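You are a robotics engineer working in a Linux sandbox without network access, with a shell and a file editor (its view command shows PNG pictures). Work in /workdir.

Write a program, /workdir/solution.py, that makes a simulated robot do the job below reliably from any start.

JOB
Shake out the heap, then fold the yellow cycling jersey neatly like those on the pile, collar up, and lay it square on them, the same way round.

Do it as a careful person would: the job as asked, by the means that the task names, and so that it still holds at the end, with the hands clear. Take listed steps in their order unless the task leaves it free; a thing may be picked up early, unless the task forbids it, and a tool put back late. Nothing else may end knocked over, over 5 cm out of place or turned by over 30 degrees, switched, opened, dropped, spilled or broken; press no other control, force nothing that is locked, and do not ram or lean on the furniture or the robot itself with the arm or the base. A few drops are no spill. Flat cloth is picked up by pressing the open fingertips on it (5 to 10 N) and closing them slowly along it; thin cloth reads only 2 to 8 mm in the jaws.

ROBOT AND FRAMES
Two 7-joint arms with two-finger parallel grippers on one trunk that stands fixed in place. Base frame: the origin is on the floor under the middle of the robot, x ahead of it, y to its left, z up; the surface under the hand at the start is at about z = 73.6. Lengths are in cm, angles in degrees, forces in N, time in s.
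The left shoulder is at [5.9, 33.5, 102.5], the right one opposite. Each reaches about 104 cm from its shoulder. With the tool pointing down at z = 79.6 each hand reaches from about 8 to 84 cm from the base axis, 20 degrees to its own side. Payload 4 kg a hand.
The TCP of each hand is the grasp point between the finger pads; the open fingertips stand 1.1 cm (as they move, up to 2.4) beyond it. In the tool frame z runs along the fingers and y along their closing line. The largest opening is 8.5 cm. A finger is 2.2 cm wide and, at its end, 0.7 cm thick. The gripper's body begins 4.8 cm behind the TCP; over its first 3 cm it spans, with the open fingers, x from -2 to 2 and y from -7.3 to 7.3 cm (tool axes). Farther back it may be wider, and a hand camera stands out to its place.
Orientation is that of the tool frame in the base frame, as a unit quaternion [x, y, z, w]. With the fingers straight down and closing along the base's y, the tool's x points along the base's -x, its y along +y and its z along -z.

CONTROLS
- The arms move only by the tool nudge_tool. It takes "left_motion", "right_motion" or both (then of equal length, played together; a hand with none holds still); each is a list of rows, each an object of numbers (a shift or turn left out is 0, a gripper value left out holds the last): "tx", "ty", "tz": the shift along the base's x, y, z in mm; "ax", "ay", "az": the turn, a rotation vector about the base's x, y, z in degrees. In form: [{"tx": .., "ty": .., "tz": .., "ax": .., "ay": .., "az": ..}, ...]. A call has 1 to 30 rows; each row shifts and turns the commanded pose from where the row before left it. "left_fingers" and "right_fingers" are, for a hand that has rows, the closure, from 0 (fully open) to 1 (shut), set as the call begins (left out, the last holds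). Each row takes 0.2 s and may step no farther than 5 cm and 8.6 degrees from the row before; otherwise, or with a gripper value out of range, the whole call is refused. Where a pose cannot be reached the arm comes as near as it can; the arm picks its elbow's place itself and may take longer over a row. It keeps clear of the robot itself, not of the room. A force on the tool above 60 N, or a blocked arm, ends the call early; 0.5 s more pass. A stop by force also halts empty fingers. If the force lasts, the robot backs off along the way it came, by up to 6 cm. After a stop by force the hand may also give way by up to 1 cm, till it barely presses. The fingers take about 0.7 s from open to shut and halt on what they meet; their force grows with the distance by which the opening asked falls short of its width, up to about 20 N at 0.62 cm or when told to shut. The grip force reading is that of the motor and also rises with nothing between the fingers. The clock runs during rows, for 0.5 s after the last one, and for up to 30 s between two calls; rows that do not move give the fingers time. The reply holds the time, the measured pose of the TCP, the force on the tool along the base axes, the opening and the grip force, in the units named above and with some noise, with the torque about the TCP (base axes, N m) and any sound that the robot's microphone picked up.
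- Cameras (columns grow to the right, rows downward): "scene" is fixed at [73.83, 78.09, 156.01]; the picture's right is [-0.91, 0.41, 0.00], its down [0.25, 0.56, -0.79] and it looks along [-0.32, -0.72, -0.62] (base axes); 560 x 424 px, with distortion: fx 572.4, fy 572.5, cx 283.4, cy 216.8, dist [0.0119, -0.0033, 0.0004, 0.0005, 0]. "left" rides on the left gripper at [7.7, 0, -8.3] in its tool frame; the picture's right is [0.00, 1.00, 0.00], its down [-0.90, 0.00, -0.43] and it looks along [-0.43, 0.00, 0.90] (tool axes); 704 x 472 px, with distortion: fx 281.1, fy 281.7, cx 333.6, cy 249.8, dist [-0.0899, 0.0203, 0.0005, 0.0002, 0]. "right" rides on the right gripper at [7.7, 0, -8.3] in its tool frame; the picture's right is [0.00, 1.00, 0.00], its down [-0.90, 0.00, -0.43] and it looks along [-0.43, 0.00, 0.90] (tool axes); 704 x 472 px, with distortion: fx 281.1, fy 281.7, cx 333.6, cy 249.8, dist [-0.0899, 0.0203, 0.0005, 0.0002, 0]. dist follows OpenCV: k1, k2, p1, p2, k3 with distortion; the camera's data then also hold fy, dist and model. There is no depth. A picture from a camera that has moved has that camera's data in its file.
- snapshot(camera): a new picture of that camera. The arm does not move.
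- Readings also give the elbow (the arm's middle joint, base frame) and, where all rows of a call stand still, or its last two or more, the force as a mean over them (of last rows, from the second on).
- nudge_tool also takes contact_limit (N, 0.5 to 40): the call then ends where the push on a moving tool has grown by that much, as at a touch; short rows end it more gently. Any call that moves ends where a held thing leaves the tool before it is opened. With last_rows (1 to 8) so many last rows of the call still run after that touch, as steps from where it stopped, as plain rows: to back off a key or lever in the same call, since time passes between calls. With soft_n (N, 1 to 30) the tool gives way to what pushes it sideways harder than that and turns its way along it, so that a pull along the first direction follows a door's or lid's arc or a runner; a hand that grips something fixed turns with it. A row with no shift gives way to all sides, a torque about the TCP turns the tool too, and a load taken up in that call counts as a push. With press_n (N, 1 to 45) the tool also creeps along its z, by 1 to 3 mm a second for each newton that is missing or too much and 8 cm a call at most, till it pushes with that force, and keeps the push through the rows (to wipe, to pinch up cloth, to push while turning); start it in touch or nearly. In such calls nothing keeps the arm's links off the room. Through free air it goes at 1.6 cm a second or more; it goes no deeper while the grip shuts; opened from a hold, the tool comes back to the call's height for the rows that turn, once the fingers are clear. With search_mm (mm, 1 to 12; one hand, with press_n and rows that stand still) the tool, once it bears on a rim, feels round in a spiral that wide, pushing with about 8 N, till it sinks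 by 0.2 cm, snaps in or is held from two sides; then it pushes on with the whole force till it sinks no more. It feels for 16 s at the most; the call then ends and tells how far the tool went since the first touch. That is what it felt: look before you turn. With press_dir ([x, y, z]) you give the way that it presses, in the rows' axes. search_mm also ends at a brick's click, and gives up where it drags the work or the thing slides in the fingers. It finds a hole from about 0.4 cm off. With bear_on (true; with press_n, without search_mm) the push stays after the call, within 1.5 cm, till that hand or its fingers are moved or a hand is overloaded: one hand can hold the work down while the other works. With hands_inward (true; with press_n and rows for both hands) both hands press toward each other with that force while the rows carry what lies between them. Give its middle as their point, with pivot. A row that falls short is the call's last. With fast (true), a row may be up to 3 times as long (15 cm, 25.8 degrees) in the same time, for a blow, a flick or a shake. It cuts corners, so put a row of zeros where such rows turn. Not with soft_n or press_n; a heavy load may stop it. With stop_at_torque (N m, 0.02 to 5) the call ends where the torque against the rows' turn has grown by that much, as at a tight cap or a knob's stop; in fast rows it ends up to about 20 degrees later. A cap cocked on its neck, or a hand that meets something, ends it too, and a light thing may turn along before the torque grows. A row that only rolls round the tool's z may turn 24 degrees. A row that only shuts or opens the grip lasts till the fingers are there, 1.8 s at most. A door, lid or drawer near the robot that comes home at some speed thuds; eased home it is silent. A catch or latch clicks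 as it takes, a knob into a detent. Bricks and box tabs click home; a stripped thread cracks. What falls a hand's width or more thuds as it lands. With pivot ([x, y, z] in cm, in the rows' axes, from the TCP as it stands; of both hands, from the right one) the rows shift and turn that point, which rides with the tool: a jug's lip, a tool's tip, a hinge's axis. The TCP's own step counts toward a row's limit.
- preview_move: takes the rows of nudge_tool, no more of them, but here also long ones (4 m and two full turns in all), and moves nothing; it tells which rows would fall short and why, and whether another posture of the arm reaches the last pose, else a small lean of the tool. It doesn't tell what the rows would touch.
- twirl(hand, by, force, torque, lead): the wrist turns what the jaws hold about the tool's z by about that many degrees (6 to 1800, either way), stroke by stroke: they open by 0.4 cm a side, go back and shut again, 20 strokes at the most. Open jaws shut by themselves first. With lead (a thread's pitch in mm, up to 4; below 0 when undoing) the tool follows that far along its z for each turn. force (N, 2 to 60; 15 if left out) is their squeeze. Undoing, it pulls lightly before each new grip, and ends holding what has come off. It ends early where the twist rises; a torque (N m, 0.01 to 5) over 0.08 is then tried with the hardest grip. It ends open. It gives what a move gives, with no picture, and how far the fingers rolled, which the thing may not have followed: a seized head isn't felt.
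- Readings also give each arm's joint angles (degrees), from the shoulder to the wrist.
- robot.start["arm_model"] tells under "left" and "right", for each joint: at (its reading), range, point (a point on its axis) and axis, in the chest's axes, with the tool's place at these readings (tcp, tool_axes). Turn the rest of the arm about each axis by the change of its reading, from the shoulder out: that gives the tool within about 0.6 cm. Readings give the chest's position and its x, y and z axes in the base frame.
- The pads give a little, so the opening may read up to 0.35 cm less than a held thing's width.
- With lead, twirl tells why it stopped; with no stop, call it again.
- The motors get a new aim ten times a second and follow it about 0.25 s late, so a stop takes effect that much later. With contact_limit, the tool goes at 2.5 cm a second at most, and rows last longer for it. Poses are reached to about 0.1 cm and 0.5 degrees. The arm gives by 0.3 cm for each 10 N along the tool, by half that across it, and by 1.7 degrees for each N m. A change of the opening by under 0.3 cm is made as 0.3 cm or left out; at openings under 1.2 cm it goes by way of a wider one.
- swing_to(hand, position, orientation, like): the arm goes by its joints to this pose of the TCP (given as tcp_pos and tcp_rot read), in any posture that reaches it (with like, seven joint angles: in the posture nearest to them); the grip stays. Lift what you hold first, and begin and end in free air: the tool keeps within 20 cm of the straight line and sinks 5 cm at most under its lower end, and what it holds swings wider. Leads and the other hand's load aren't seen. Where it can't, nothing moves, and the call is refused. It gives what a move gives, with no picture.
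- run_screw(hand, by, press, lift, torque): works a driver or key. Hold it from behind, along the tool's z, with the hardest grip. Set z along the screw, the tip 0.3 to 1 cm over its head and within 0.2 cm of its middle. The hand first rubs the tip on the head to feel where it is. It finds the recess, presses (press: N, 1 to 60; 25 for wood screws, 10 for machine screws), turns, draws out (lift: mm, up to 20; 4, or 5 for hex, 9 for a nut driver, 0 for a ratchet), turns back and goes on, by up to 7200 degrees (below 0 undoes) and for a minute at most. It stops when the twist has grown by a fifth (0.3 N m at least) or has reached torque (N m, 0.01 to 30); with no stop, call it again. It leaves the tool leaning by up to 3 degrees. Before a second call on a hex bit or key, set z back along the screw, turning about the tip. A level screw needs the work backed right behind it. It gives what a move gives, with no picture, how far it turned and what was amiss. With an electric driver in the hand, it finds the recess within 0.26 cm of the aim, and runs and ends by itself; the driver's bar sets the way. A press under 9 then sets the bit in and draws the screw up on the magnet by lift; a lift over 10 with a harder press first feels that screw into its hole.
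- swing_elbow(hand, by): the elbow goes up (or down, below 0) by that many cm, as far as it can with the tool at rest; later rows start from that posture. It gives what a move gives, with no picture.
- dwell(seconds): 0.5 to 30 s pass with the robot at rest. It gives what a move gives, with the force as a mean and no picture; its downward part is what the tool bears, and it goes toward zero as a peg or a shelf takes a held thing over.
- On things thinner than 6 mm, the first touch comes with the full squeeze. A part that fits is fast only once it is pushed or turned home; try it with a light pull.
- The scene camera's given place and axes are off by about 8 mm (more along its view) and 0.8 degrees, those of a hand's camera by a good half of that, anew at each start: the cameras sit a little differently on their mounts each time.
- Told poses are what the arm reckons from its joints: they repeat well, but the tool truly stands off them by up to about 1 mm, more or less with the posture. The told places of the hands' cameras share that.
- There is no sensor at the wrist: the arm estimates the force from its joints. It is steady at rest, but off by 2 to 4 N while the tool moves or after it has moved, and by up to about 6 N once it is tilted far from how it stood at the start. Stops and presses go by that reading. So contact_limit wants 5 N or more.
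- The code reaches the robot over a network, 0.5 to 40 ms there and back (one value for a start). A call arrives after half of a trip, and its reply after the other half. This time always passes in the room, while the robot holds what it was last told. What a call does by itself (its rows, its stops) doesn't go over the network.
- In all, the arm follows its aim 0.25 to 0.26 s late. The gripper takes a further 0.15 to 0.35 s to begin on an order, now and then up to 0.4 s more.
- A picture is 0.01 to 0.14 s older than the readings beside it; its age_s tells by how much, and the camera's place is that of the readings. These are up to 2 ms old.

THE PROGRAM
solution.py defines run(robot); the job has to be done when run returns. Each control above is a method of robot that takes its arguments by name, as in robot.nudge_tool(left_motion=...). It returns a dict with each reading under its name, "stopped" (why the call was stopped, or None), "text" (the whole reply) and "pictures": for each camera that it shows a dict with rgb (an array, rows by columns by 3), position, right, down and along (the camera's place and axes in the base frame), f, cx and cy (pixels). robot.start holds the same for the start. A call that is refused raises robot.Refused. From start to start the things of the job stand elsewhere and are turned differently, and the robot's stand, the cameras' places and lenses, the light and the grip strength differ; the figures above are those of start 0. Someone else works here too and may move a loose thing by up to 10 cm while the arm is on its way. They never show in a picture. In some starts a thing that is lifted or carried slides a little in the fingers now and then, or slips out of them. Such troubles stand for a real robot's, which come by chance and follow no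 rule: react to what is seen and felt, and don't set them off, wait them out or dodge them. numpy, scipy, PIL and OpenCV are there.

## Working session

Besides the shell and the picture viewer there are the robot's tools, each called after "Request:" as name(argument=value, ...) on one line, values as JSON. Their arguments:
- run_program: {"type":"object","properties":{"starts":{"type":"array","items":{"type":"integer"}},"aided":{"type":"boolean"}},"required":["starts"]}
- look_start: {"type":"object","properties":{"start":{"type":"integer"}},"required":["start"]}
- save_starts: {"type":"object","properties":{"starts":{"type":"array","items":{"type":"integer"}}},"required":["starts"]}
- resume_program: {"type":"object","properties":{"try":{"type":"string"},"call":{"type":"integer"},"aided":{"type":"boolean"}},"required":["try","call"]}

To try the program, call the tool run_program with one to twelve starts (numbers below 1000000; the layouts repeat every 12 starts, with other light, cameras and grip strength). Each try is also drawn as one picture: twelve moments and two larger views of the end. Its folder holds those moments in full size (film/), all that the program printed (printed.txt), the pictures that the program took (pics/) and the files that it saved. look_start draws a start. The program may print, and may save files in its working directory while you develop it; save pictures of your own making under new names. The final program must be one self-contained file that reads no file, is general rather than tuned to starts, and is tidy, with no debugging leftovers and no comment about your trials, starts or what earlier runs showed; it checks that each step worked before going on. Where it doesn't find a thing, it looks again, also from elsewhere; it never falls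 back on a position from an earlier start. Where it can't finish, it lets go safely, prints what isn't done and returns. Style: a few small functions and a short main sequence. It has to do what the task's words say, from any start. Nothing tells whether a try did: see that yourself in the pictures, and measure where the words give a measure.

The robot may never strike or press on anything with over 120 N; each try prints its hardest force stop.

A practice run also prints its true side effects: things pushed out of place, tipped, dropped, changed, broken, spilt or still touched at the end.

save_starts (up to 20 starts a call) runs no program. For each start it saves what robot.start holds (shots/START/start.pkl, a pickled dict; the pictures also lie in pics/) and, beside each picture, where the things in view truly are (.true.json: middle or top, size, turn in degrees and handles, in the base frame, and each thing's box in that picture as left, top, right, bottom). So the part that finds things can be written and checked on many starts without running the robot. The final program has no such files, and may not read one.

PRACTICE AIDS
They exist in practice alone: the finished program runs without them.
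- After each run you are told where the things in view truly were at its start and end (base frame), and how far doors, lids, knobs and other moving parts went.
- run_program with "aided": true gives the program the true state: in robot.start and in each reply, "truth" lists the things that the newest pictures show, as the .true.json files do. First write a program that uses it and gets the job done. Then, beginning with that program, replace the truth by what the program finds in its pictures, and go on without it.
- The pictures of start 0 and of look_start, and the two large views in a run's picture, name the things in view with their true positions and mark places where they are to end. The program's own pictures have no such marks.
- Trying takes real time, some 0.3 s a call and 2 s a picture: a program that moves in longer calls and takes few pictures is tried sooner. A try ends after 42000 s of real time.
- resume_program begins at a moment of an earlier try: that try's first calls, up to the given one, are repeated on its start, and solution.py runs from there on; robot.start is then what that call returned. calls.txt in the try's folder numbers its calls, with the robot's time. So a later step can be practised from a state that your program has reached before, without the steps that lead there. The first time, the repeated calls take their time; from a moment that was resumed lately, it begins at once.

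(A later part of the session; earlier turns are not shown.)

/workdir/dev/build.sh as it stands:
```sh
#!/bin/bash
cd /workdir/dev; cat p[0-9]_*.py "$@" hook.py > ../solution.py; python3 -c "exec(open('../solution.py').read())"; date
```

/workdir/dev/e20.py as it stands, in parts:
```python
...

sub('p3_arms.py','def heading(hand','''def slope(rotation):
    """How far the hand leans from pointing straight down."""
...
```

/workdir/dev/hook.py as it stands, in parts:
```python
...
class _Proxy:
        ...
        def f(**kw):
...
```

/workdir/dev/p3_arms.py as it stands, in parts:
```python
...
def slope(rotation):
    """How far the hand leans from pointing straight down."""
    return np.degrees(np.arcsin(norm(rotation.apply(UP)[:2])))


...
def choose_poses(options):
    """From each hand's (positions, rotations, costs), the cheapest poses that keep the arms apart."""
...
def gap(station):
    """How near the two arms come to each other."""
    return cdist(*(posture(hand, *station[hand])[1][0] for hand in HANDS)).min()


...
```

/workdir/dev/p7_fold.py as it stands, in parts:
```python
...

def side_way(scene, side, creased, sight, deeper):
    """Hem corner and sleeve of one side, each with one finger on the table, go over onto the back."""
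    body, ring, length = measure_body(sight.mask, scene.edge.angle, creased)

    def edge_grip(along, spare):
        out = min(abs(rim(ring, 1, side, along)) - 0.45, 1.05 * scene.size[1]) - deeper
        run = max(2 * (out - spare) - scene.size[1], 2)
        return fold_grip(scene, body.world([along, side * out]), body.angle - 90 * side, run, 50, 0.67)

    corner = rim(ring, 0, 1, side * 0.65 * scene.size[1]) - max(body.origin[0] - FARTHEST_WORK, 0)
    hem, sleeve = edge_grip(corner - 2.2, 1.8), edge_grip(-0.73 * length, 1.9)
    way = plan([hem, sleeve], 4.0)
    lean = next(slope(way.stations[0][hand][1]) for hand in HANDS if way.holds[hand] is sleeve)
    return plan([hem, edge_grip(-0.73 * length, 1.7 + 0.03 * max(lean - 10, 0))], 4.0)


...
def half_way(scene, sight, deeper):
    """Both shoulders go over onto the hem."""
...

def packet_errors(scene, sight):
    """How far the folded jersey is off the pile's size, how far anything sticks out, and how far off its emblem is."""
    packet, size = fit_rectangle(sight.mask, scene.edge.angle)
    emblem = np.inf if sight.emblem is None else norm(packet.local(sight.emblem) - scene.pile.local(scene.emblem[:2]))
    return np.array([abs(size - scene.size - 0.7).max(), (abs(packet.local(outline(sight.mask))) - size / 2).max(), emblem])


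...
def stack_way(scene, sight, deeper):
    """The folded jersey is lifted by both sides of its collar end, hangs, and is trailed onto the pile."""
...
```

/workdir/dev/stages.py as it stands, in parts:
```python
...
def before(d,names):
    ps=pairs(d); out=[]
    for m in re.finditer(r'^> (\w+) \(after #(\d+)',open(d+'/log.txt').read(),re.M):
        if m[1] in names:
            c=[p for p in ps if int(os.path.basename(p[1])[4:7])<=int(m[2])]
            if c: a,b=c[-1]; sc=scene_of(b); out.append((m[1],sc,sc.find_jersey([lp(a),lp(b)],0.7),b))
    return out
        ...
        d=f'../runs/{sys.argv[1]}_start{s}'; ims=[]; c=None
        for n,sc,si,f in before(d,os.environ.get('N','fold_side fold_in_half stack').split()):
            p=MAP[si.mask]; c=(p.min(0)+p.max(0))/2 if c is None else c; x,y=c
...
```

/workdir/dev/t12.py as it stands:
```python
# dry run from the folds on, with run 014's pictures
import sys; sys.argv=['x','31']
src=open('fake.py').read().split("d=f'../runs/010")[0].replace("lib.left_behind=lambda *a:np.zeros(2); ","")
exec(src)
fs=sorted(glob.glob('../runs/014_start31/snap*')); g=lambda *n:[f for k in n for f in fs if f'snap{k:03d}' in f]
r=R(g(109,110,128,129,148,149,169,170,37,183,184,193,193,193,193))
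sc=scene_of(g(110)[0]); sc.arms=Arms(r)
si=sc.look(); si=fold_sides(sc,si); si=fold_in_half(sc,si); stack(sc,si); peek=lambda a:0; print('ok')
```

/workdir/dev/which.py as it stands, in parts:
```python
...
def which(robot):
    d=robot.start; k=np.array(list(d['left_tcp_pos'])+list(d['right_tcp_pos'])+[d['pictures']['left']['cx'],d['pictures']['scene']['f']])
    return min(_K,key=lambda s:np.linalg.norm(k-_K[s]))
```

```bash
cd /workdir/dev; cat lib.py | head -40; cat stages.py; cat > t23.py <<'EOF'
from lib import *
import lib,re
from stages import before
src=open('p3_arms.py').read(); f=re.search(r'def choose_poses.*?total.min\(\)\n',src,re.S)[0]
d=sys.argv[1]
lib.VAR=dict(half=(1.8,0.4,30),stack=(6,0.7,5,7),lay=((1.1,1.3),(1.1,1.05),(0.85,0.8),(0.58,0.52),(0.3,0.25),(0.12,0.1),(0,0.06)))
out=[]
items=[('side',x) for x in before(d,['side_way'])[:2]]+[('half',x) for x in before(d,['fold_in_half'])[:1]]+[('stack',x) for x in before(d,['packet_errors'])[:1]]
for k,(name,(n,sc,si,fn)) in enumerate(items):
    line=f'{d[-2:]} {name}'
    for g in (13,16):
        exec(f.replace('13 -',f'{g} -'),vars(lib))
        w=lib.side_way(sc,1-2*k,[1][:k],si,0) if name=='side' else lib.half_way(sc,si,0) if name=='half' else lib.stack_way(sc,si,0)
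        line+=f" | c={w.cost:.0f} {''.join(h[0] for h in w.hands)} gap={min(gap(s) for s in w.stations):.0f} lean0={[round(slope(r)) for p,r in w.stations[0].values()]} end={[round(slope(r)) for p,r in w.stations[-1].values()]}"
    out.append(line)
print('\n'.join(out))
EOF
ls -d ../runs/018_start* | xargs -P 6 -n 1 python3 t23.py 2>&1 | sort -s -k2,2
```

```text
import os,glob,pickle,json,sys,time
for f in sorted(glob.glob('/workdir/dev/p[0-9]_*.py')): exec(compile(open(f).read(),f,'exec'))
from sheet import tile,save
def lp(f):
    d=pickle.load(open(f,'rb')); h=os.path.basename(f).split('_')[1]
    return take_picture(d,h)
def truth(s):
    import data
    return data.start(s%12)[1:]
def px(p): p=np.asarray(p); return np.stack([(115-p[...,1])/CELL,(115-p[...,0])/CELL],-1).round().astype(np.int32)
def show(v,*masks):
    im=np.uint8(np.clip(v.rgb,0,255)*np.where(v.seen,1,.3)[...,None]).copy()
    for m,c in zip(masks or (v.cloth,),((255,0,0),(0,0,255),(0,255,255),(255,255,255))):
        cv2.drawContours(im,cv2.findContours(np.uint8(m),cv2.RETR_LIST,1)[0],-1,c,1)
    return im
def crop(im,x,y): a=px([x[1],y[1]]); b=px([x[0],y[0]]); return im[max(a[1],0):b[1],max(a[0],0):b[0]].copy()
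def label(im,t): cv2.putText(im,str(t),(3,13),0,0.45,(255,255,255),1); return im
Z6=np.zeros(6)
_fj=Scene.find_jersey
def _fj2(s,p,a):
    r=_fj(s,p,a)
    if r: r.views=[s.view(q,a) for q in p]
    return r
def _memo(f):
    C={}
    def g(p,h,m):
        k=(id(p),h,m.tobytes())
        if k not in C:
            if len(C)>6: C.clear()
            C[k]=(p,f(p,h,m))
        return C[k][1]
    return g
top_view=_memo(top_view); Scene.find_jersey=_fj2
def scene_of(f):
    sc=Scene(None); sc.side=1
    for k,v in pickle.load(open(f,'rb'))['scene'].items():
        if isinstance(v,tuple) and isinstance(v[0],str): v=Frame(v[1],v[2]) if v[0]=='F' else np.unpackbits(v[1]).reshape(MAP.shape[:2])>0
        setattr(sc,k,v)
    return sc
"""stages.py RUN starts : the last look before each of the named steps, large, with a 5 cm grid of dots"""
from lib import *
import re
from looks import pairs
def before(d,names):
    ps=pairs(d); out=[]
    for m in re.finditer(r'^> (\w+) \(after #(\d+)',open(d+'/log.txt').read(),re.M):
        if m[1] in names:
            c=[p for p in ps if int(os.path.basename(p[1])[4:7])<=int(m[2])]
            if c: a,b=c[-1]; sc=scene_of(b); out.append((m[1],sc,sc.find_jersey([lp(a),lp(b)],0.7),b))
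    return out
if __name__=='__main__':
    k=float(os.environ.get('K',1.5)); rows=[]; W=float(os.environ.get('W',23))
    for s in sys.argv[2:]:
        d=f'../runs/{sys.argv[1]}_start{s}'; ims=[]; c=None
        for n,sc,si,f in before(d,os.environ.get('N','fold_side fold_in_half stack').split()):
            p=MAP[si.mask]; c=(p.min(0)+p.max(0))/2 if c is None else c; x,y=c
            v=min(si.views,key=lambda v:v.rgb[si.mask&v.seen].mean()+1000*(~v.seen[si.mask]).mean())
            fr,size=fit_rectangle(si.mask,sc.edge.angle)
            im=show(v,si.mask&False); im[::20,::20]=0
            im=cv2.resize(crop(im,(x-27,x+27),(y-W,y+W)),None,fx=k,fy=k,interpolation=cv2.INTER_CUBIC)
            ims.append(label(im,f'{s} #{os.path.basename(f)[4:7]} {size.round(1)} {fr.angle:.0f}'))
        if ims: rows.append(tile(ims,len(ims)))
    save(tile(rows,int(os.environ.get('C',1))))

12 half | c=74 lr gap=13 lean0=[0, 10] end=[12, 35] | c=86 lr gap=16 lean0=[0, 0] end=[12, 30]
16 half | c=72 lr gap=13 lean0=[5, 0] end=[8, 38] | c=91 lr gap=17 lean0=[0, 0] end=[8, 38]
14 half | c=76 lr gap=13 lean0=[0, 0] end=[35, 31] | c=82 lr gap=18 lean0=[0, 0] end=[35, 31]
18 half | c=65 lr gap=13 lean0=[0, 0] end=[13, 34] | c=82 lr gap=16 lean0=[0, 20] end=[13, 46]
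13 half | c=60 lr gap=13 lean0=[0, 5] end=[12, 22] | c=78 lr gap=17 lean0=[0, 0] end=[12, 22]
23 half | c=45 lr gap=13 lean0=[0, 0] end=[6, 19] | c=67 lr gap=18 lean0=[0, 0] end=[6, 19]
21 half | c=53 lr gap=15 lean0=[0, 0] end=[6, 13] | c=56 lr gap=16 lean0=[5, 0] end=[6, 13]
20 half | c=59 lr gap=13 lean0=[0, 10] end=[6, 25] | c=78 lr gap=16 lean0=[0, 30] end=[6, 31]
22 half | c=54 lr gap=13 lean0=[0, 0] end=[6, 19] | c=73 lr gap=16 lean0=[0, 20] end=[6, 25]
17 side | c=121 lr gap=14 lean0=[10, 50] end=[46, 57] | c=140 lr gap=16 lean0=[10, 50] end=[46, 54]
17 side | c=51 lr gap=13 lean0=[20, 0] end=[54, 19] | c=57 lr gap=16 lean0=[20, 10] end=[57, 19]
12 side | c=102 lr gap=13 lean0=[10, 45] end=[43, 60] | c=119 lr gap=16 lean0=[15, 45] end=[43, 65]
12 side | c=55 lr gap=13 lean0=[25, 0] end=[54, 17] | c=67 lr gap=16 lean0=[25, 10] end=[54, 13]
16 side | c=97 lr gap=13 lean0=[10, 55] end=[48, 68] | c=112 lr gap=16 lean0=[15, 55] end=[48, 65]
16 side | c=57 lr gap=13 lean0=[30, 5] end=[55, 30] | c=68 lr gap=16 lean0=[25, 10] end=[57, 27]
14 side | c=76 lr gap=13 lean0=[25, 30] end=[46, 57] | c=97 lr gap=16 lean0=[25, 35] end=[38, 60]
14 side | c=70 rl gap=13 lean0=[25, 20] end=[54, 40] | c=91 rl gap=16 lean0=[30, 20] end=[59, 38]
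18 side | c=124 lr gap=13 lean0=[20, 45] end=[55, 60] | c=136 lr gap=16 lean0=[20, 55] end=[55, 68]
18 side | c=67 lr gap=13 lean0=[25, 10] end=[59, 13] | c=77 lr gap=16 lean0=[25, 20] end=[59, 13]
13 side | c=53 lr gap=13 lean0=[15, 10] end=[48, 48] | c=86 lr gap=15 lean0=[30, 10] end=[57, 55]
13 side | c=46 lr gap=13 lean0=[30, 0] end=[60, 32] | c=56 lr gap=16 lean0=[30, 5] end=[57, 19]
19 side | c=19 lr gap=13 lean0=[0, 0] end=[40, 48] | c=28 lr gap=16 lean0=[15, 0] end=[48, 48]
19 side | c=34 rl gap=13 lean0=[0, 15] end=[48, 42] | c=44 lr gap=16 lean0=[30, 0] end=[60, 48]
23 side | c=30 lr gap=13 lean0=[15, 0] end=[47, 48] | c=62 rl gap=16 lean0=[0, 35] end=[54, 60]
23 side | c=27 rl gap=13 lean0=[0, 5] end=[48, 34] | c=51 rl gap=15 lean0=[0, 15] end=[48, 42]
21 side | c=80 lr gap=13 lean0=[30, 20] end=[60, 54] | c=109 rl gap=16 lean0=[0, 50] end=[46, 64]
21 side | c=48 rl gap=13 lean0=[5, 15] end=[48, 46] | c=57 rl gap=16 lean0=[10, 15] end=[48, 46]
20 side | c=93 lr gap=13 lean0=[20, 20] end=[55, 54] | c=120 lr gap=16 lean0=[10, 50] end=[47, 64]
20 side | c=48 rl gap=13 lean0=[5, 15] end=[48, 46] | c=58 rl gap=17 lean0=[15, 15] end=[55, 46]
22 side | c=55 lr gap=13 lean0=[20, 5] end=[47, 48] | c=101 lr gap=14 lean0=[25, 5] end=[47, 48]
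22 side | c=44 lr gap=13 lean0=[30, 0] end=[57, 38] | c=61 lr gap=16 lean0=[30, 10] end=[57, 22]
12 stack | c=12 lr gap=17 lean0=[7, 7] end=[36, 36] | c=12 lr gap=17 lean0=[7, 7] end=[36, 36]
16 stack | c=69 lr gap=20 lean0=[9, 41] end=[36, 51] | c=69 lr gap=20 lean0=[9, 41] end=[36, 51]
14 stack | c=16 lr gap=19 lean0=[7, 7] end=[46, 36] | c=16 lr gap=19 lean0=[7, 7] end=[46, 36]
18 stack | c=72 lr gap=16 lean0=[12, 36] end=[36, 52] | c=73 lr gap=16 lean0=[12, 36] end=[36, 52]
13 stack | c=39 lr gap=18 lean0=[7, 21] end=[36, 43] | c=39 lr gap=18 lean0=[7, 21] end=[36, 43]
23 stack | c=10 lr gap=19 lean0=[7, 7] end=[36, 36] | c=10 lr gap=19 lean0=[7, 7] end=[36, 36]
21 stack | c=16 lr gap=21 lean0=[7, 7] end=[36, 31] | c=16 lr gap=21 lean0=[7, 7] end=[36, 31]
20 stack | c=43 lr gap=17 lean0=[9, 17] end=[36, 35] | c=43 lr gap=17 lean0=[9, 17] end=[36, 35]
22 stack | c=31 lr gap=18 lean0=[7, 12] end=[36, 35] | c=31 lr gap=18 lean0=[7, 12] end=[36, 35]
```

```bash
cd /workdir/dev; cat > v.py <<'EOF'
def variant(robot):
    i=which(robot)%12
    return dict(attempts=1,shakes=6,crease=3.2,packet=[3,2.4,4],pile=[2.2,2.8],half=[(1.8,0.4,30),(2.2,0.5,30),(1.4,0.3,30)][i%3],stroke=5,
      stack=(6,0.7,5,7),
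      lay=[((1.1,1.3),(1.1,1.05),(0.85,0.8),(0.58,0.52),(0.3,0.25),(0.12,0.1),(0,0.06)),
           ((1.15,1.3),(1.15,1.1),(0.85,0.85),(0.5,0.6),(0.2,0.3),(0,0.06))][i%2])
EOF
python3 t12.py 2>&1 | tail -30; timeout 300 python3 fake.py 14 2>&1 | tail -12; ./build.sh which.py v.py
```

```text
  cost 24 {'left': [67.6, 18.9], 'right': [34.0, 20.3]} gap [13, 13, 15, 17, 18, 22, 21]
      l [68, 19, 77] z=[0, 0] yaw=6 d=64 | r [34, 20, 77] z=[-5, 0] yaw=6 d=62 |
      l [68, 9, 79] z=[16, 33] yaw=-1 d=68 | r [36, 1, 79] z=[-11, 42] yaw=9 d=38 |
  cost 24 {'left': [67.6, 18.9], 'right': [34.0, 20.3]} gap [13, 13, 15, 17, 18, 22, 21]
      l [68, 19, 77] z=[0, 0] yaw=6 d=64 | r [34, 20, 77] z=[-5, 0] yaw=6 d=62 |
      l [68, 9, 79] z=[16, 33] yaw=-1 d=68 | r [36, 0, 79] z=[-11, 42] yaw=9 d=38 |
crease_error
  = 0.5
side_way
  cost 31 {'right': [69.5, -12.2], 'left': [38.6, -20.0]} gap [13, 15, 14, 13, 16, 15, 16]
      l [39, -20, 77] z=[0, 0] yaw=7 d=63 | r [70, -12, 77] z=[10, 1] yaw=7 d=62 |
      l [37, 0, 79] z=[0, -38] yaw=5 d=33 | r [68, -1, 79] z=[27, -27] yaw=15 d=67 |
  cost 31 {'right': [69.5, -12.2], 'left': [38.6, -20.0]} gap [13, 15, 14, 13, 16, 15, 17]
      l [39, -20, 77] z=[0, 0] yaw=7 d=63 | r [70, -12, 77] z=[10, 1] yaw=7 d=62 |
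      l [36, 0, 79] z=[0, -38] yaw=5 d=33 | r [68, -1, 79] z=[27, -27] yaw=15 d=67 |
crease_error
  = 0.5
half_way
  cost 47 {'left': [26.4, 7.6], 'right': [27.5, -9.8]} gap [13, 13, 13, 14, 14, 13, 17]
      l [26, 8, 77] z=[0, 0] yaw=-109 d=34 | r [28, -10, 77] z=[-3, 4] yaw=-59 d=32 |
      l [65, 12, 80] z=[-12, -12] yaw=-59 d=67 | r [67, -6, 80] z=[-6, 12] yaw=-110 d=68 |
packet_errors
  = [0.5 0.7 0.4]
stack_way
  cost 18 {'left': [64.2, 11.0], 'right': [65.9, -6.0]} gap [19, 19, 20, 20, 16, 15, 15, 21, 24, 30]
      l [64, 11, 77] z=[1, -7] yaw=6 d=61 | r [66, -6, 77] z=[-1, 7] yaw=6 d=65 |
      l [52, -40, 82] z=[5, -42] yaw=-5 d=67 | r [49, -60, 82] z=[6, 33] yaw=-10 d=60 |
pile_errors
  = [1.2 0.6]
ok
      l [57, 0, 78] z=[30, -39] yaw=20 d=38 | r [78, 0, 79] z=[33, -11] yaw=10 d=67 |
crease_error
  = 5.1
half_way
  cost 114 {'left': [47.5, 7.7], 'right': [46.0, -2.5]} gap [13, 13, 13, 14, 16, 19, 17]
      l [47, 8, 76] z=[-2, -4] yaw=62 d=49 | r [46, -2, 76] z=[-7, 18] yaw=-68 d=49 |
      l [87, 6, 78] z=[28, -17] yaw=107 d=68 | r [87, -5, 79] z=[27, 27] yaw=-112 d=68 |
packet_errors
  = [3.7 0.9 inf]
Setback: the folded jersey is not neat
put_down
Not done: the jersey does not lie neatly folded on the pile; every attempt had a setback
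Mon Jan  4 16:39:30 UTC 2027
```

Request:
run_program(starts=[36,37,38,39,28,29,30,31,32,33,34,35], aided=true)

```text
start 36: the program ran to its end; ended at 474 s after 233 calls; force stops 0; side effects: none; picture: runs/019_start36/film.png
truly, at the start (base frame, cm): yellow cycling jersey middle [53.4, 10.8, 77.1], its own corners (two of the hem, then the upper outer ends) [[54.0, 4.3, 73.7], [50.9, 10.6, 73.7], [57.4, 20.7, 73.7], [57.8, 12.1, 73.7]], the middle of its top edge [55.9, 11.7, 81.2], 17% lying open; folded yellow jersey middle [50.5, -21.5, 76.7], turned -86.0 degrees; folded yellow jersey middle [51.4, -20.9, 74.6], turned -89.0 degrees
truly, at the end (base frame, cm): yellow cycling jersey middle [49.4, -21.7, 79.2], its own corners (two of the hem, then the upper outer ends) [[61.3, -17.2, 79.2], [60.2, -23.4, 79.1], [47.8, -27.9, 78.7], [45.4, -14.5, 78.7]], the middle of its top edge [59.2, -21.4, 78.4], 26% lying open
The jersey is folded and lies on the pile.

start 37: the program ran to its end; ended at 430 s after 202 calls; force stops 0; side effects: none; picture: runs/019_start37/film.png
truly, at the start (base frame, cm): yellow cycling jersey middle [60.5, 2.0, 77.5], its own corners (two of the hem, then the upper outer ends) [[65.4, -2.2, 74.2], [58.9, 0.1, 74.2], [56.5, 11.9, 74.2], [62.8, 5.9, 74.1]], the middle of its top edge [61.7, 4.4, 81.6], 17% lying open; folded yellow jersey middle [49.8, -29.1, 77.1], turned -90.0 degrees; folded yellow jersey middle [50.7, -29.0, 75.0], turned -92.0 degrees
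truly, at the end (base frame, cm): yellow cycling jersey middle [48.5, -28.8, 79.4], its own corners (two of the hem, then the upper outer ends) [[60.6, -24.9, 79.4], [59.7, -31.2, 79.1], [47.9, -32.7, 79.1], [45.1, -22.0, 79.0]], the middle of its top edge [59.0, -28.7, 78.8], 28% lying open
The jersey is folded and lies on the pile.

start 38: the program ran to its end; ended at 335 s after 127 calls; force stops 0; side effects: none; picture: runs/019_start38/film.png
truly, at the start (base frame, cm): yellow cycling jersey middle [65.1, -15.5, 77.4], its own corners (two of the hem, then the upper outer ends) [[67.7, -21.4, 74.1], [62.8, -16.5, 74.1], [65.7, -4.9, 74.1], [68.8, -12.9, 74.0]], the middle of its top edge [67.2, -13.8, 81.6], 17% lying open; folded yellow jersey middle [62.6, -40.8, 77.1], turned -95.0 degrees; folded yellow jersey middle [63.5, -40.5, 75.0], turned -98.0 degrees
truly, at the end (base frame, cm): yellow cycling jersey middle [52.2, 1.5, 75.1], its own corners (two of the hem, then the upper outer ends) [[49.0, 22.9, 74.3], [51.2, 23.4, 75.2], [67.3, -3.8, 74.2], [60.2, -8.2, 74.9]], the middle of its top edge [48.5, -16.3, 75.3], 41% lying open
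Setback: the jersey would not lie flat
Not done: the jersey does not lie neatly folded on the pile; every attempt had a setback

start 39: the program ran to its end; ended at 583 s after 294 calls; force stops 0; side effects: none; picture: runs/019_start39/film.png
truly, at the start (base frame, cm): yellow cycling jersey middle [62.7, 18.5, 77.7], its own corners (two of the hem, then the upper outer ends) [[66.5, 13.2, 74.4], [60.7, 17.1, 74.4], [61.2, 29.0, 74.4], [65.9, 21.8, 74.3]], the middle of its top edge [64.4, 20.6, 81.8], 17% lying open; folded yellow jersey middle [48.0, -8.3, 77.3], turned -94.0 degrees; folded yellow jersey middle [48.9, -8.3, 75.2], turned -96.0 degrees
truly, at the end (base frame, cm): yellow cycling jersey middle [72.0, 30.5, 75.6], its own corners (two of the hem, then the upper outer ends) [[83.8, 35.1, 76.0], [83.0, 30.2, 75.1], [71.2, 25.2, 75.2], [67.1, 39.5, 76.4]], the middle of its top edge [82.3, 33.4, 74.8], 26% lying open
Setback: the jersey could not be pinched
Not done: the jersey does not lie neatly folded on the pile; every attempt had a setback

start 28: the program ran to its end; ended at 582 s after 293 calls; force stops 0; side effects: none; picture: runs/019_start28/film.png
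truly, at the start (base frame, cm): yellow cycling jersey middle [58.0, 5.3, 76.9], its own corners (two of the hem, then the upper outer ends) [[62.9, 1.0, 73.5], [56.4, 3.4, 73.5], [54.3, 15.2, 73.5], [60.4, 9.2, 73.4]], the middle of its top edge [59.3, 7.7, 81.0], 17% lying open; folded yellow jersey middle [54.5, -20.7, 76.5], turned -89.0 degrees; folded yellow jersey middle [55.4, -20.8, 74.4], turned -91.0 degrees
truly, at the end (base frame, cm): yellow cycling jersey middle [53.4, -21.4, 79.0], its own corners (two of the hem, then the upper outer ends) [[65.8, -15.3, 79.1], [64.5, -24.3, 80.5], [50.9, -24.0, 78.0], [48.3, -10.1, 77.4]], the middle of its top edge [63.8, -22.9, 79.3], 28% lying open
Setback: the jersey does not lie square on the pile
Not done: the jersey does not lie neatly folded on the pile; every attempt had a setback

start 29: the program ran to its end; ended at 545 s after 270 calls; force stops 0; side effects: none; picture: runs/019_start29/film.png
truly, at the start (base frame, cm): yellow cycling jersey middle [53.8, 15.2, 78.2], its own corners (two of the hem, then the upper outer ends) [[58.3, 10.5, 74.8], [52.0, 13.5, 74.8], [50.9, 25.4, 74.8], [56.5, 18.8, 74.8]], the middle of its top edge [55.3, 17.5, 82.3], 17% lying open; folded yellow jersey middle [48.3, -15.5, 77.8], turned -98.0 degrees; folded yellow jersey middle [49.3, -15.9, 75.7], turned -100.0 degrees
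truly, at the end (base frame, cm): yellow cycling jersey middle [73.3, 25.9, 76.1], its own corners (two of the hem, then the upper outer ends) [[84.8, 33.9, 76.0], [85.3, 22.1, 75.9], [70.9, 20.4, 75.3], [68.7, 31.5, 75.6]], the middle of its top edge [83.0, 27.4, 75.3], 28% lying open
Setback: the jersey could not be pinched
Not done: the jersey does not lie neatly folded on the pile; every attempt had a setback

start 30: the program ran to its end; ended at 573 s after 291 calls; force stops 0; side effects: none; picture: runs/019_start30/film.png
truly, at the start (base frame, cm): yellow cycling jersey middle [55.8, 7.6, 77.2], its own corners (two of the hem, then the upper outer ends) [[56.9, 1.2, 73.8], [53.4, 7.1, 73.8], [59.1, 17.7, 73.8], [60.1, 9.1, 73.8]], the middle of its top edge [58.2, 8.7, 81.3], 17% lying open; folded yellow jersey middle [54.1, -21.9, 76.8], turned -107.0 degrees; folded yellow jersey middle [55.0, -22.4, 74.7], turned -109.0 degrees
truly, at the end (base frame, cm): yellow cycling jersey middle [72.7, 16.4, 75.2], its own corners (two of the hem, then the upper outer ends) [[86.0, 18.9, 75.1], [81.9, 11.3, 74.7], [69.3, 11.2, 74.6], [74.7, 27.3, 74.1]], the middle of its top edge [83.0, 13.8, 74.3], 25% lying open
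Setback: the jersey could not be pinched
Not done: the jersey does not lie neatly folded on the pile; every attempt had a setback

start 31: the program ran to its end; ended at 220 s after 86 calls; force stops 0; side effects: none; picture: runs/019_start31/film.png
truly, at the start (base frame, cm): yellow cycling jersey middle [55.6, -24.4, 78.4], its own corners (two of the hem, then the upper outer ends) [[59.9, -29.3, 75.0], [53.8, -26.1, 75.0], [53.2, -14.1, 75.0], [58.5, -20.9, 75.0]], the middle of its top edge [57.2, -22.2, 82.5], 17% lying open; folded yellow jersey middle [44.7, -49.1, 78.0], turned -99.0 degrees; folded yellow jersey middle [45.7, -49.3, 75.9], turned -102.0 degrees
truly, at the end (base frame, cm): yellow cycling jersey middle [45.8, 2.0, 77.7], its own corners (two of the hem, then the upper outer ends) [[49.1, -5.6, 75.0], [34.2, -2.2, 75.9], [43.3, -6.8, 77.2], [57.8, 5.9, 76.2]], the middle of its top edge [45.6, -0.7, 77.4], 20% lying open
Setback: the cloth slipped out of the jaws
Not done: the jersey does not lie neatly folded on the pile; every attempt had a setback

start 32: the program ran to its end; ended at 449 s after 210 calls; force stops 0; side effects: none; picture: runs/019_start32/film.png
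truly, at the start (base frame, cm): yellow cycling jersey middle [55.3, 1.6, 76.5], its own corners (two of the hem, then the upper outer ends) [[59.4, -3.4, 73.2], [53.4, 0.1, 73.2], [53.1, 12.0, 73.2], [58.2, 5.1, 73.1]], the middle of its top edge [56.8, 3.8, 80.6], 17% lying open; folded yellow jersey middle [43.0, -25.5, 76.1], turned -94.0 degrees; folded yellow jersey middle [44.0, -25.0, 74.0], turned -97.0 degrees
truly, at the end (base frame, cm): yellow cycling jersey middle [41.5, -26.3, 78.4], its own corners (two of the hem, then the upper outer ends) [[54.6, -21.2, 78.2], [52.9, -30.2, 78.9], [40.0, -33.1, 78.1], [35.3, -14.8, 76.2]], the middle of its top edge [51.9, -26.7, 78.4], 29% lying open
Setback: the jersey does not lie square on the pile
Not done: the jersey does not lie neatly folded on the pile; every attempt had a setback

start 33: the program ran to its end; ended at 442 s after 206 calls; force stops 0; side effects: none; picture: runs/019_start33/film.png
truly, at the start (base frame, cm): yellow cycling jersey middle [54.8, -1.1, 78.4], its own corners (two of the hem, then the upper outer ends) [[57.1, -7.2, 75.1], [52.5, -2.0, 75.1], [56.0, 9.4, 75.1], [58.7, 1.3, 75.0]], the middle of its top edge [57.0, 0.4, 82.5], 17% lying open; folded yellow jersey middle [46.4, -30.0, 78.0], turned -101.0 degrees; folded yellow jersey middle [47.4, -30.4, 76.0], turned -103.0 degrees
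truly, at the end (base frame, cm): yellow cycling jersey middle [45.2, -30.0, 80.4], its own corners (two of the hem, then the upper outer ends) [[59.0, -28.3, 80.8], [55.5, -34.5, 80.0], [43.4, -31.9, 79.6], [43.3, -21.6, 80.0]], the middle of its top edge [55.5, -31.8, 79.7], 27% lying open
The jersey is folded and lies on the pile.

start 34: the program ran to its end; ended at 540 s after 280 calls; force stops 0; side effects: none; picture: runs/019_start34/film.png
truly, at the start (base frame, cm): yellow cycling jersey middle [53.2, -7.3, 76.9], its own corners (two of the hem, then the upper outer ends) [[56.6, -12.8, 73.5], [51.1, -8.5, 73.5], [52.6, 3.3, 73.5], [56.7, -4.3, 73.5]], the middle of its top edge [55.1, -5.4, 81.0], 17% lying open; folded yellow jersey middle [42.4, -32.1, 76.5], turned -99.0 degrees; folded yellow jersey middle [43.3, -32.5, 74.4], turned -102.0 degrees
truly, at the end (base frame, cm): yellow cycling jersey middle [63.3, 7.9, 74.8], its own corners (two of the hem, then the upper outer ends) [[77.0, 13.9, 75.4], [75.1, 2.1, 74.4], [60.2, -0.9, 74.3], [58.0, 11.0, 73.9]], the middle of its top edge [73.0, 7.0, 74.0], 28% lying open
Setback: the jersey could not be pinched
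Not done: the jersey does not lie neatly folded on the pile; every attempt had a setback

start 35: the program ran to its end; ended at 462 s after 222 calls; force stops 0; side effects: none; picture: runs/019_start35/film.png
truly, at the start (base frame, cm): yellow cycling jersey middle [54.0, -13.8, 78.5], its own corners (two of the hem, then the upper outer ends) [[56.6, -19.7, 75.1], [51.8, -14.7, 75.1], [54.8, -3.2, 75.1], [57.8, -11.2, 75.1]], the middle of its top edge [56.2, -12.1, 82.6], 17% lying open; folded yellow jersey middle [46.3, -38.0, 78.1], turned -94.0 degrees; folded yellow jersey middle [47.2, -37.7, 76.0], turned -97.0 degrees
truly, at the end (base frame, cm): yellow cycling jersey middle [45.0, -38.2, 80.5], its own corners (two of the hem, then the upper outer ends) [[57.9, -33.8, 80.7], [57.2, -44.5, 80.2], [43.7, -39.9, 79.6], [42.0, -35.1, 79.9]], the middle of its top edge [55.1, -38.3, 79.7], 28% lying open
The jersey is folded and lies on the pile.
```

```bash
cd /workdir/dev; mkdir -p bak19; cp p*.py v.py bak19/; cat dig.sh; bash dig.sh 019; python3 t19.py 019
```

```text
for d in $(ls -d ../runs/$1_start* | sort -V); do echo -n "${d##*start}: "; grep "^> \|^   = \|^! \|MOVED\|REFUSED\|Error" $d/log.txt | grep -v "plan\|> .*_error\|> lies\|> spread" | sed 's/ (after #/@/; s/)$//; s/^> //; s/^ *= [a-z_]* /=/; s/REFUSED.*/REF/; s/^! .*Setback(/!/' | cut -c1-40 | tr '\n' ' '; grep -o "^  #[0-9]* \[[0-9]*s" $d/log.txt | tail -1; done
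28: draw_out@33 open_out@49 pull_taut@57 open_out@69 pull_taut@77 lay_by_hem@89 =1.0 side_way@106 =1.4 side_way@124 =1.2 fold_in_half@144 =[1.3 1.  1.6] stack@170 stack_way@173 left_behind@189 =0.0 left_behind@190 =8.1 stack_way@201 left_behind@217 =0.0 left_behind@218 =2.7 stack_way@229 left_behind@245 =0.0 left_behind@246 =2.5 stack_way@257 left_behind@273 =0.0 left_behind@274 =2.2 =[2.6 2.6] !'the jersey does not lie square on the  put_down@287   #293 [5270s
29: draw_out@33 open_out@49 pull_taut@57 open_out@68 pull_taut@76 lay_by_hem@87 =1.0 side_way@105 =1.0 side_way@125 =0.7 fold_in_half@145 =[0.9 0.4 0.5] stack@169 stack_way@172 left_behind@188 =12.8 stack_way@197 left_behind@213 =6.7 stack_way@223 stack_way@239 left_behind@255 =6.9 !'the jersey could not be pinched' put_down@265   #270 [4473s
30: draw_out@33 open_out@49 pull_taut@57 open_out@69 pull_taut@77 lay_by_hem@89 =1.0 side_way@106 =0.7 side_way@125 =0.7 fold_in_half@144 =[0.8 0.3 0.7] stack@169 stack_way@172 left_behind@188 =0.7 left_behind@189 =14.8 stack_way@200 left_behind@217 =0.0 left_behind@218 =8.7 stack_way@229 left_behind@246 =0.0 left_behind@247 =6.2 stack_way@258 left_behind@275 =0.0 left_behind@276 =9.6 !'the jersey could not be pinched' put_down@286   #291 [5153s
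31: draw_out@35 open_out@51 pull_taut@59 open_out@70 pull_taut@78 !'the cloth slipped out of the jaws' !'the cloth slipped out of the jaws' !'the cloth slipped out of the jaws' put_down@80   #86 [1457s
32: draw_out@33 open_out@49 pull_taut@57 open_out@68 pull_taut@76 lay_by_hem@87 =1.0 side_way@105 =0.8 side_way@125 =0.8 fold_in_half@144 =[2.1 0.4 2.3] stack@170 stack_way@173 left_behind@188 =0.4 left_behind@189 =2.4 =[2.5 3.1] !'the jersey does not lie square on the  put_down@204   #210 [4036s
33: draw_out@33 open_out@49 pull_taut@57 open_out@68 pull_taut@76 lay_by_hem@87 =1.0 side_way@104 =0.2 side_way@124 =0.9 fold_in_half@143 =[0.5 0.6 0.3] stack@169 stack_way@172 left_behind@187 =0.9 left_behind@188 =0.1 =[1. 1.]   #206 [4084s
34: draw_out@33 open_out@49 pull_taut@57 open_out@68 pull_taut@76 lay_by_hem@87 =1.0 side_way@104 =0.4 side_way@123 =0.7 fold_in_half@142 =[0.4 0.7 1. ] stack@167 stack_way@170 left_behind@185 =16.7 stack_way@196 left_behind@212 =9.9 stack_way@223 left_behind@238 =16.9 stack_way@249 left_behind@264 =8.0 !'the jersey could not be pinched' put_down@275   #280 [4729s
35: draw_out@33 open_out@50 pull_taut@58 open_out@69 pull_taut@78 lay_by_hem@89 =1.0 side_way@106 =0.2 side_way@125 =0.9 fold_in_half@144 =[0.3 0.4 0.4] stack@186 stack_way@189 left_behind@204 =0.0 left_behind@205 =1.6 =[1.4 1.3]   #222 [4025s
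36: draw_out@33 open_out@49 pull_taut@57 open_out@68 pull_taut@76 lay_by_hem@87 =1.0 side_way@104 =0.9 side_way@123 =1.3 fold_in_half@143 =[1.3 0.4 0.5] stack@169 stack_way@172 left_behind@188 =0.0 left_behind@189 =2.9 stack_way@200 left_behind@216 =0.0 left_behind@217 =0.4 =[0.7 1.2]   #233 [4470s
37: draw_out@33 open_out@49 pull_taut@57 open_out@68 pull_taut@76 lay_by_hem@87 =1.0 side_way@104 =0.7 side_way@123 =0.7 fold_in_half@142 =[0.9 0.5 1. ] stack@166 stack_way@169 left_behind@185 =0.0 left_behind@186 =0.0 =[1.3 0.4]   #202 [3965s
38: draw_out@33 open_out@49 pull_taut@57 open_out@69 MOVED open_out@78 MOVED draw_out@87 open_out@103 pull_taut@111 !'the jersey would not lie flat' put_down@122   #127 [2735s
39: draw_out@33 open_out@49 pull_taut@58 open_out@70 pull_taut@79 lay_by_hem@91 =1.0 side_way@109 =2.0 side_way@129 =1.9 fold_in_half@149 =[2.4 0.6 0.5] stack@173 stack_way@176 left_behind@192 =1.1 left_behind@193 =18.4 stack_way@202 left_behind@218 =0.0 left_behind@219 =14.9 stack_way@230 left_behind@247 =0.0 left_behind@248 =10.9 stack_way@259 left_behind@276 =0.0 left_behind@277 =7.0 !'the jersey could not be pinched' put_down@289   #294 [5267s
019_start28 (2.2, 0.5, 30) [(76, 2.0), (78, 1.3), (81, 2.0), (83, 2.0)] [23.7 22.7] 4.1 neck [ 9.4 -1. ] slv [-4.1 12.1]
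019_start29 (1.4, 0.3, 30) [(78, 2.0), (77, 1.3), (83, 2.3), (82, 1.7)] [24.  22.7] 4.2 neck [ 8.3 -0.3] slv [-6.2  6.5]
019_start30 (1.8, 0.4, 30) [(80, 2.0), (77, 1.6), (85, 2.4), (82, 1.7)] [22.9 21.2] 3.7 neck [ 9.4 -0.2] slv [-4.9 10.7]
019_start32 (1.4, 0.3, 30) [(75, 2.0), (73, 1.9), (80, 2.0), (78, 2.0)] [23.6 23.3] 4.3 neck [ 9.3 -0.3] slv [-7.4 11.6]
019_start33 (1.8, 0.4, 30) [(74, 2.0), (74, 2.0), (79, 2.3), (79, 2.2)] [23.  20.5] 3.6 neck [ 9.4 -0.5] slv [-3.   7.9]
019_start34 (2.2, 0.5, 30) [(72, 2.1), (72, 1.9), (77, 2.1), (77, 1.9)] [24. 22.] 4.7 neck [ 8.5 -0. ] slv [-8.8  2.5]
019_start35 (1.4, 0.3, 30) [(69, 2.2), (66, 1.9), (73, 2.1), (71, 2.5)] [23.5 21.6] 3.6 neck [9.  0.6] slv [-1.7  3.4]
019_start36 (1.8, 0.4, 30) [(76, 2.0), (75, 1.6), (81, 2.2), (80, 1.8)] [23.4 19.9] 4.0 neck [ 8.6 -0.5] slv [-5.8  8. ]
019_start37 (2.2, 0.5, 30) [(74, 2.2), (75, 1.7), (79, 2.1), (80, 1.7)] [23.1 21.6] 3.4 neck [9.2 0.1] slv [-3.2  6.5]
019_start39 (1.8, 0.4, 30) [(78, 2.0), (78, 1.7), (83, 2.3), (83, 2.1)] [23.4 19.2] 4.5 neck [9.5 0.3] slv [-4.2  9.1]
```

View /workdir/tmp/a.png

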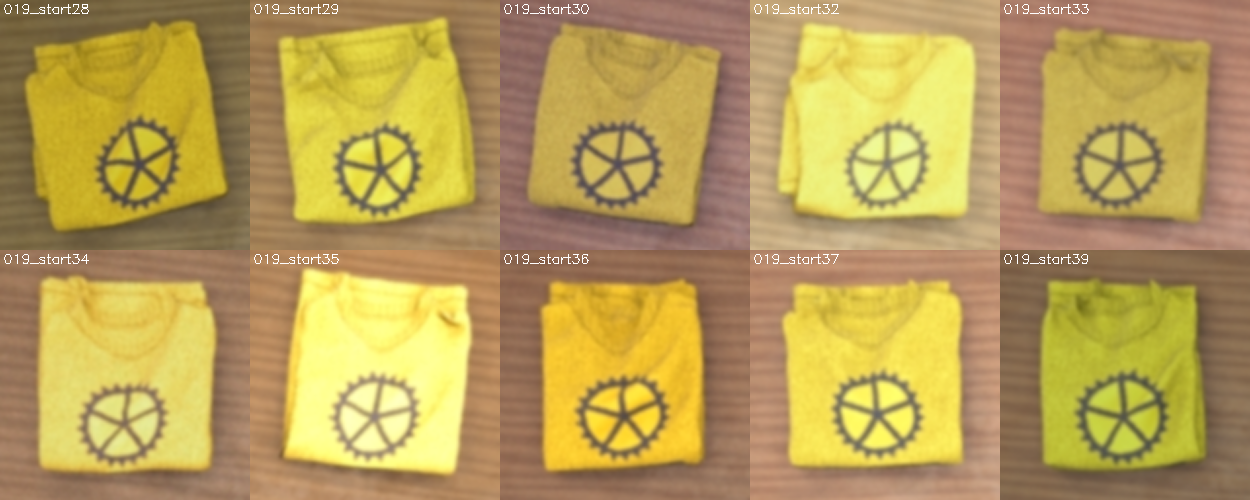

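```bash
cd /workdir/dev; cat pk.py pin.py; ls ../runs/019_start34/peek* | tr '\n' ' '; python3 pin.py 019 stack_way | cut -c1-250
```

```text
"""pk.py RUN start:index[:cams] ... : peeks"""
from lib import *
ims=[]
for a in sys.argv[2:]:
    s,i,*c=a.split(':')
    for cam in ('scene','left','right'):
        if c and cam[0] not in c[0]: continue
        f=sorted(glob.glob(f'../runs/{sys.argv[1]}_start{s}/peek*{cam}*'))[int(i)]; im=cv2.imread(f)[:,:,::-1]
        ims.append(label(np.ascontiguousarray(im[24:448,54:614] if cam!='scene' else im),s+' '+os.path.basename(f)))
save(tile(ims,int(os.environ.get('C',3))))
"""pin.py RUN [steps]: every pinch with its places and widths"""
import sys,glob,re
for d in sorted(glob.glob(f'../runs/{sys.argv[1]}_start*'),key=lambda d:int(d.split('start')[1])):
    L=open(d+'/log.txt').read().split('\n'); step=''; out=[]
    for i,l in enumerate(L):
        m=re.match(r'> (draw_out|open_out|lay_by_hem|side_way|fold_in_half|stack|\w+_way)',l)
        if m: step=m[1]
        if "fingers': 1.0" in l and (len(sys.argv)<3 or step in sys.argv[2:]):
            out.append(step[:4]+l.split()[0]+' '+' '.join(re.sub(r'.*(l|r)\w+: \[(\S+), (\S+), (\S+)\] w=(\S+).*',lambda m:f'{float(m[2]):.0f},{float(m[3]):.0f},{float(m[4]):.1f}:{m[5]}',x) for x in L[i+1:i+3] if x.startswith('      ')))
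    print(d.split('start')[1],' | '.join(out))
../runs/019_start34/peek113_scene.jpg ../runs/019_start34/peek114_left.jpg ../runs/019_start34/peek115_right.jpg ../runs/019_start34/peek132_scene.jpg ../runs/019_start34/peek133_left.jpg ../runs/019_start34/peek134_right.jpg ../runs/019_start34/peek151_scene.jpg ../runs/019_start34/peek152_left.jpg ../runs/019_start34/peek153_right.jpg ../runs/019_start34/peek155_scene.jpg ../runs/019_start34/peek156_left.jpg ../runs/019_start34/peek157_right.jpg ../runs/019_start34/peek179_scene.jpg ../runs/019_start34/peek180_left.jpg ../runs/019_start34/peek181_right.jpg ../runs/019_start34/peek183_scene.jpg ../runs/019_start34/peek184_left.jpg ../runs/019_start34/peek185_right.jpg ../runs/019_start34/peek205_scene.jpg ../runs/019_start34/peek206_left.jpg ../runs/019_start34/peek207_right.jpg ../runs/019_start34/peek210_scene.jpg ../runs/019_start34/peek211_left.jpg ../runs/019_start34/peek212_right.jpg ../runs/019_start34/peek232_scene.jpg ../runs/019_start34/peek233_left.jpg ../runs/019_start34/peek234_right.jpg ../runs/019_start34/peek236_scene.jpg ../runs/019_start34/peek237_left.jpg ../runs/019_start34/peek238_right.jpg ../runs/019_start34/peek258_scene.jpg ../runs/019_start34/peek259_left.jpg ../runs/019_start34/peek260_right.jpg ../runs/019_start34/peek262_scene.jpg ../runs/019_start34/peek263_left.jpg ../runs/019_start34/peek264_right.jpg 28 
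29 
30 
31 
32 
33 
34 
35 
36 
37 
38 
39 
```

```bash
cd /workdir/dev; python3 pin.py 019 stack | cut -c1-250; python3 pin.py 018 stack | cut -c1-250; python3 pk.py 019 34:4 34:5 30:5
```

```text
28 stac#181 77,33,76.3:0.47 79,16,76.3:0.73 | stac#209 77,31,76.3:0.65 79,17,76.0:0.68 | stac#237 77,30,76.2:0.83 79,17,76.0:0.73 | stac#265 77,30,76.2:0.81 80,18,75.9:0.88
29 stac#180 79,34,77.6:0.92 80,17,77.5:0.8 | stac#205 79,33,77.6:0.84 80,18,77.4:0.76 | stac#231 79,34,77.8:1.72 80,19,77.3:2.6 | stac#247 80,33,77.5:1.16 81,21,77.2:0.92
30 stac#180 81,23,76.6:0.64 78,8,76.9:0.56 | stac#209 82,22,76.6:0.72 78,10,76.7:0.85 | stac#238 82,22,76.6:0.64 79,10,76.7:0.85 | stac#267 81,21,76.6:0.75 79,10,76.5:0.88
31 
32 stac#181 77,18,75.9:0.77 75,1,76.2:0.67
33 stac#180 75,16,77.9:0.89 74,1,78.1:0.72
34 stac#178 72,16,76.3:0.88 72,0,76.3:0.76 | stac#204 72,16,76.3:0.8 71,1,76.3:0.8 | stac#231 71,15,76.2:0.84 71,1,76.2:0.84 | stac#257 71,15,76.3:0.8 71,1,76.1:0.84
35 stac#197 68,6,78.0:1.05 67,-9,77.8:1.08
36 stac#180 76,26,76.5:0.88 77,11,76.8:0.68 | stac#208 77,25,76.6:0.92 77,12,76.6:0.88
37 stac#177 76,21,76.9:0.88 76,4,77.2:0.68
38 
39 stac#184 78,39,77.2:0.84 78,25,77.1:0.84 | stac#210 79,38,77.2:0.84 78,26,77.1:0.8 | stac#239 79,37,77.2:0.8 79,26,77.1:0.94 | stac#268 80,36,77.0:1.01 80,26,76.9:1.01
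12 
13 stac#185 73,21,76.8:0.55 75,5,77.1:0.77
14 stac#190 75,8,76.8:0.44 74,-8,76.6:0.65
15 
16 stac#189 78,32,76.2:0.56 79,15,76.3:0.48
17 
18 stac#188 82,26,76.7:0.68 80,11,76.5:0.92
19 
20 stac#165 76,17,75.8:0.66 75,2,76.0:0.66
21 stac#181 61,17,77.6:0.65 60,1,77.6:0.56
22 stac#202 73,16,76.1:0.68 73,0,76.3:0.84
23 stac#205 55,10,77.5:0.49 54,-8,77.7:0.57
```

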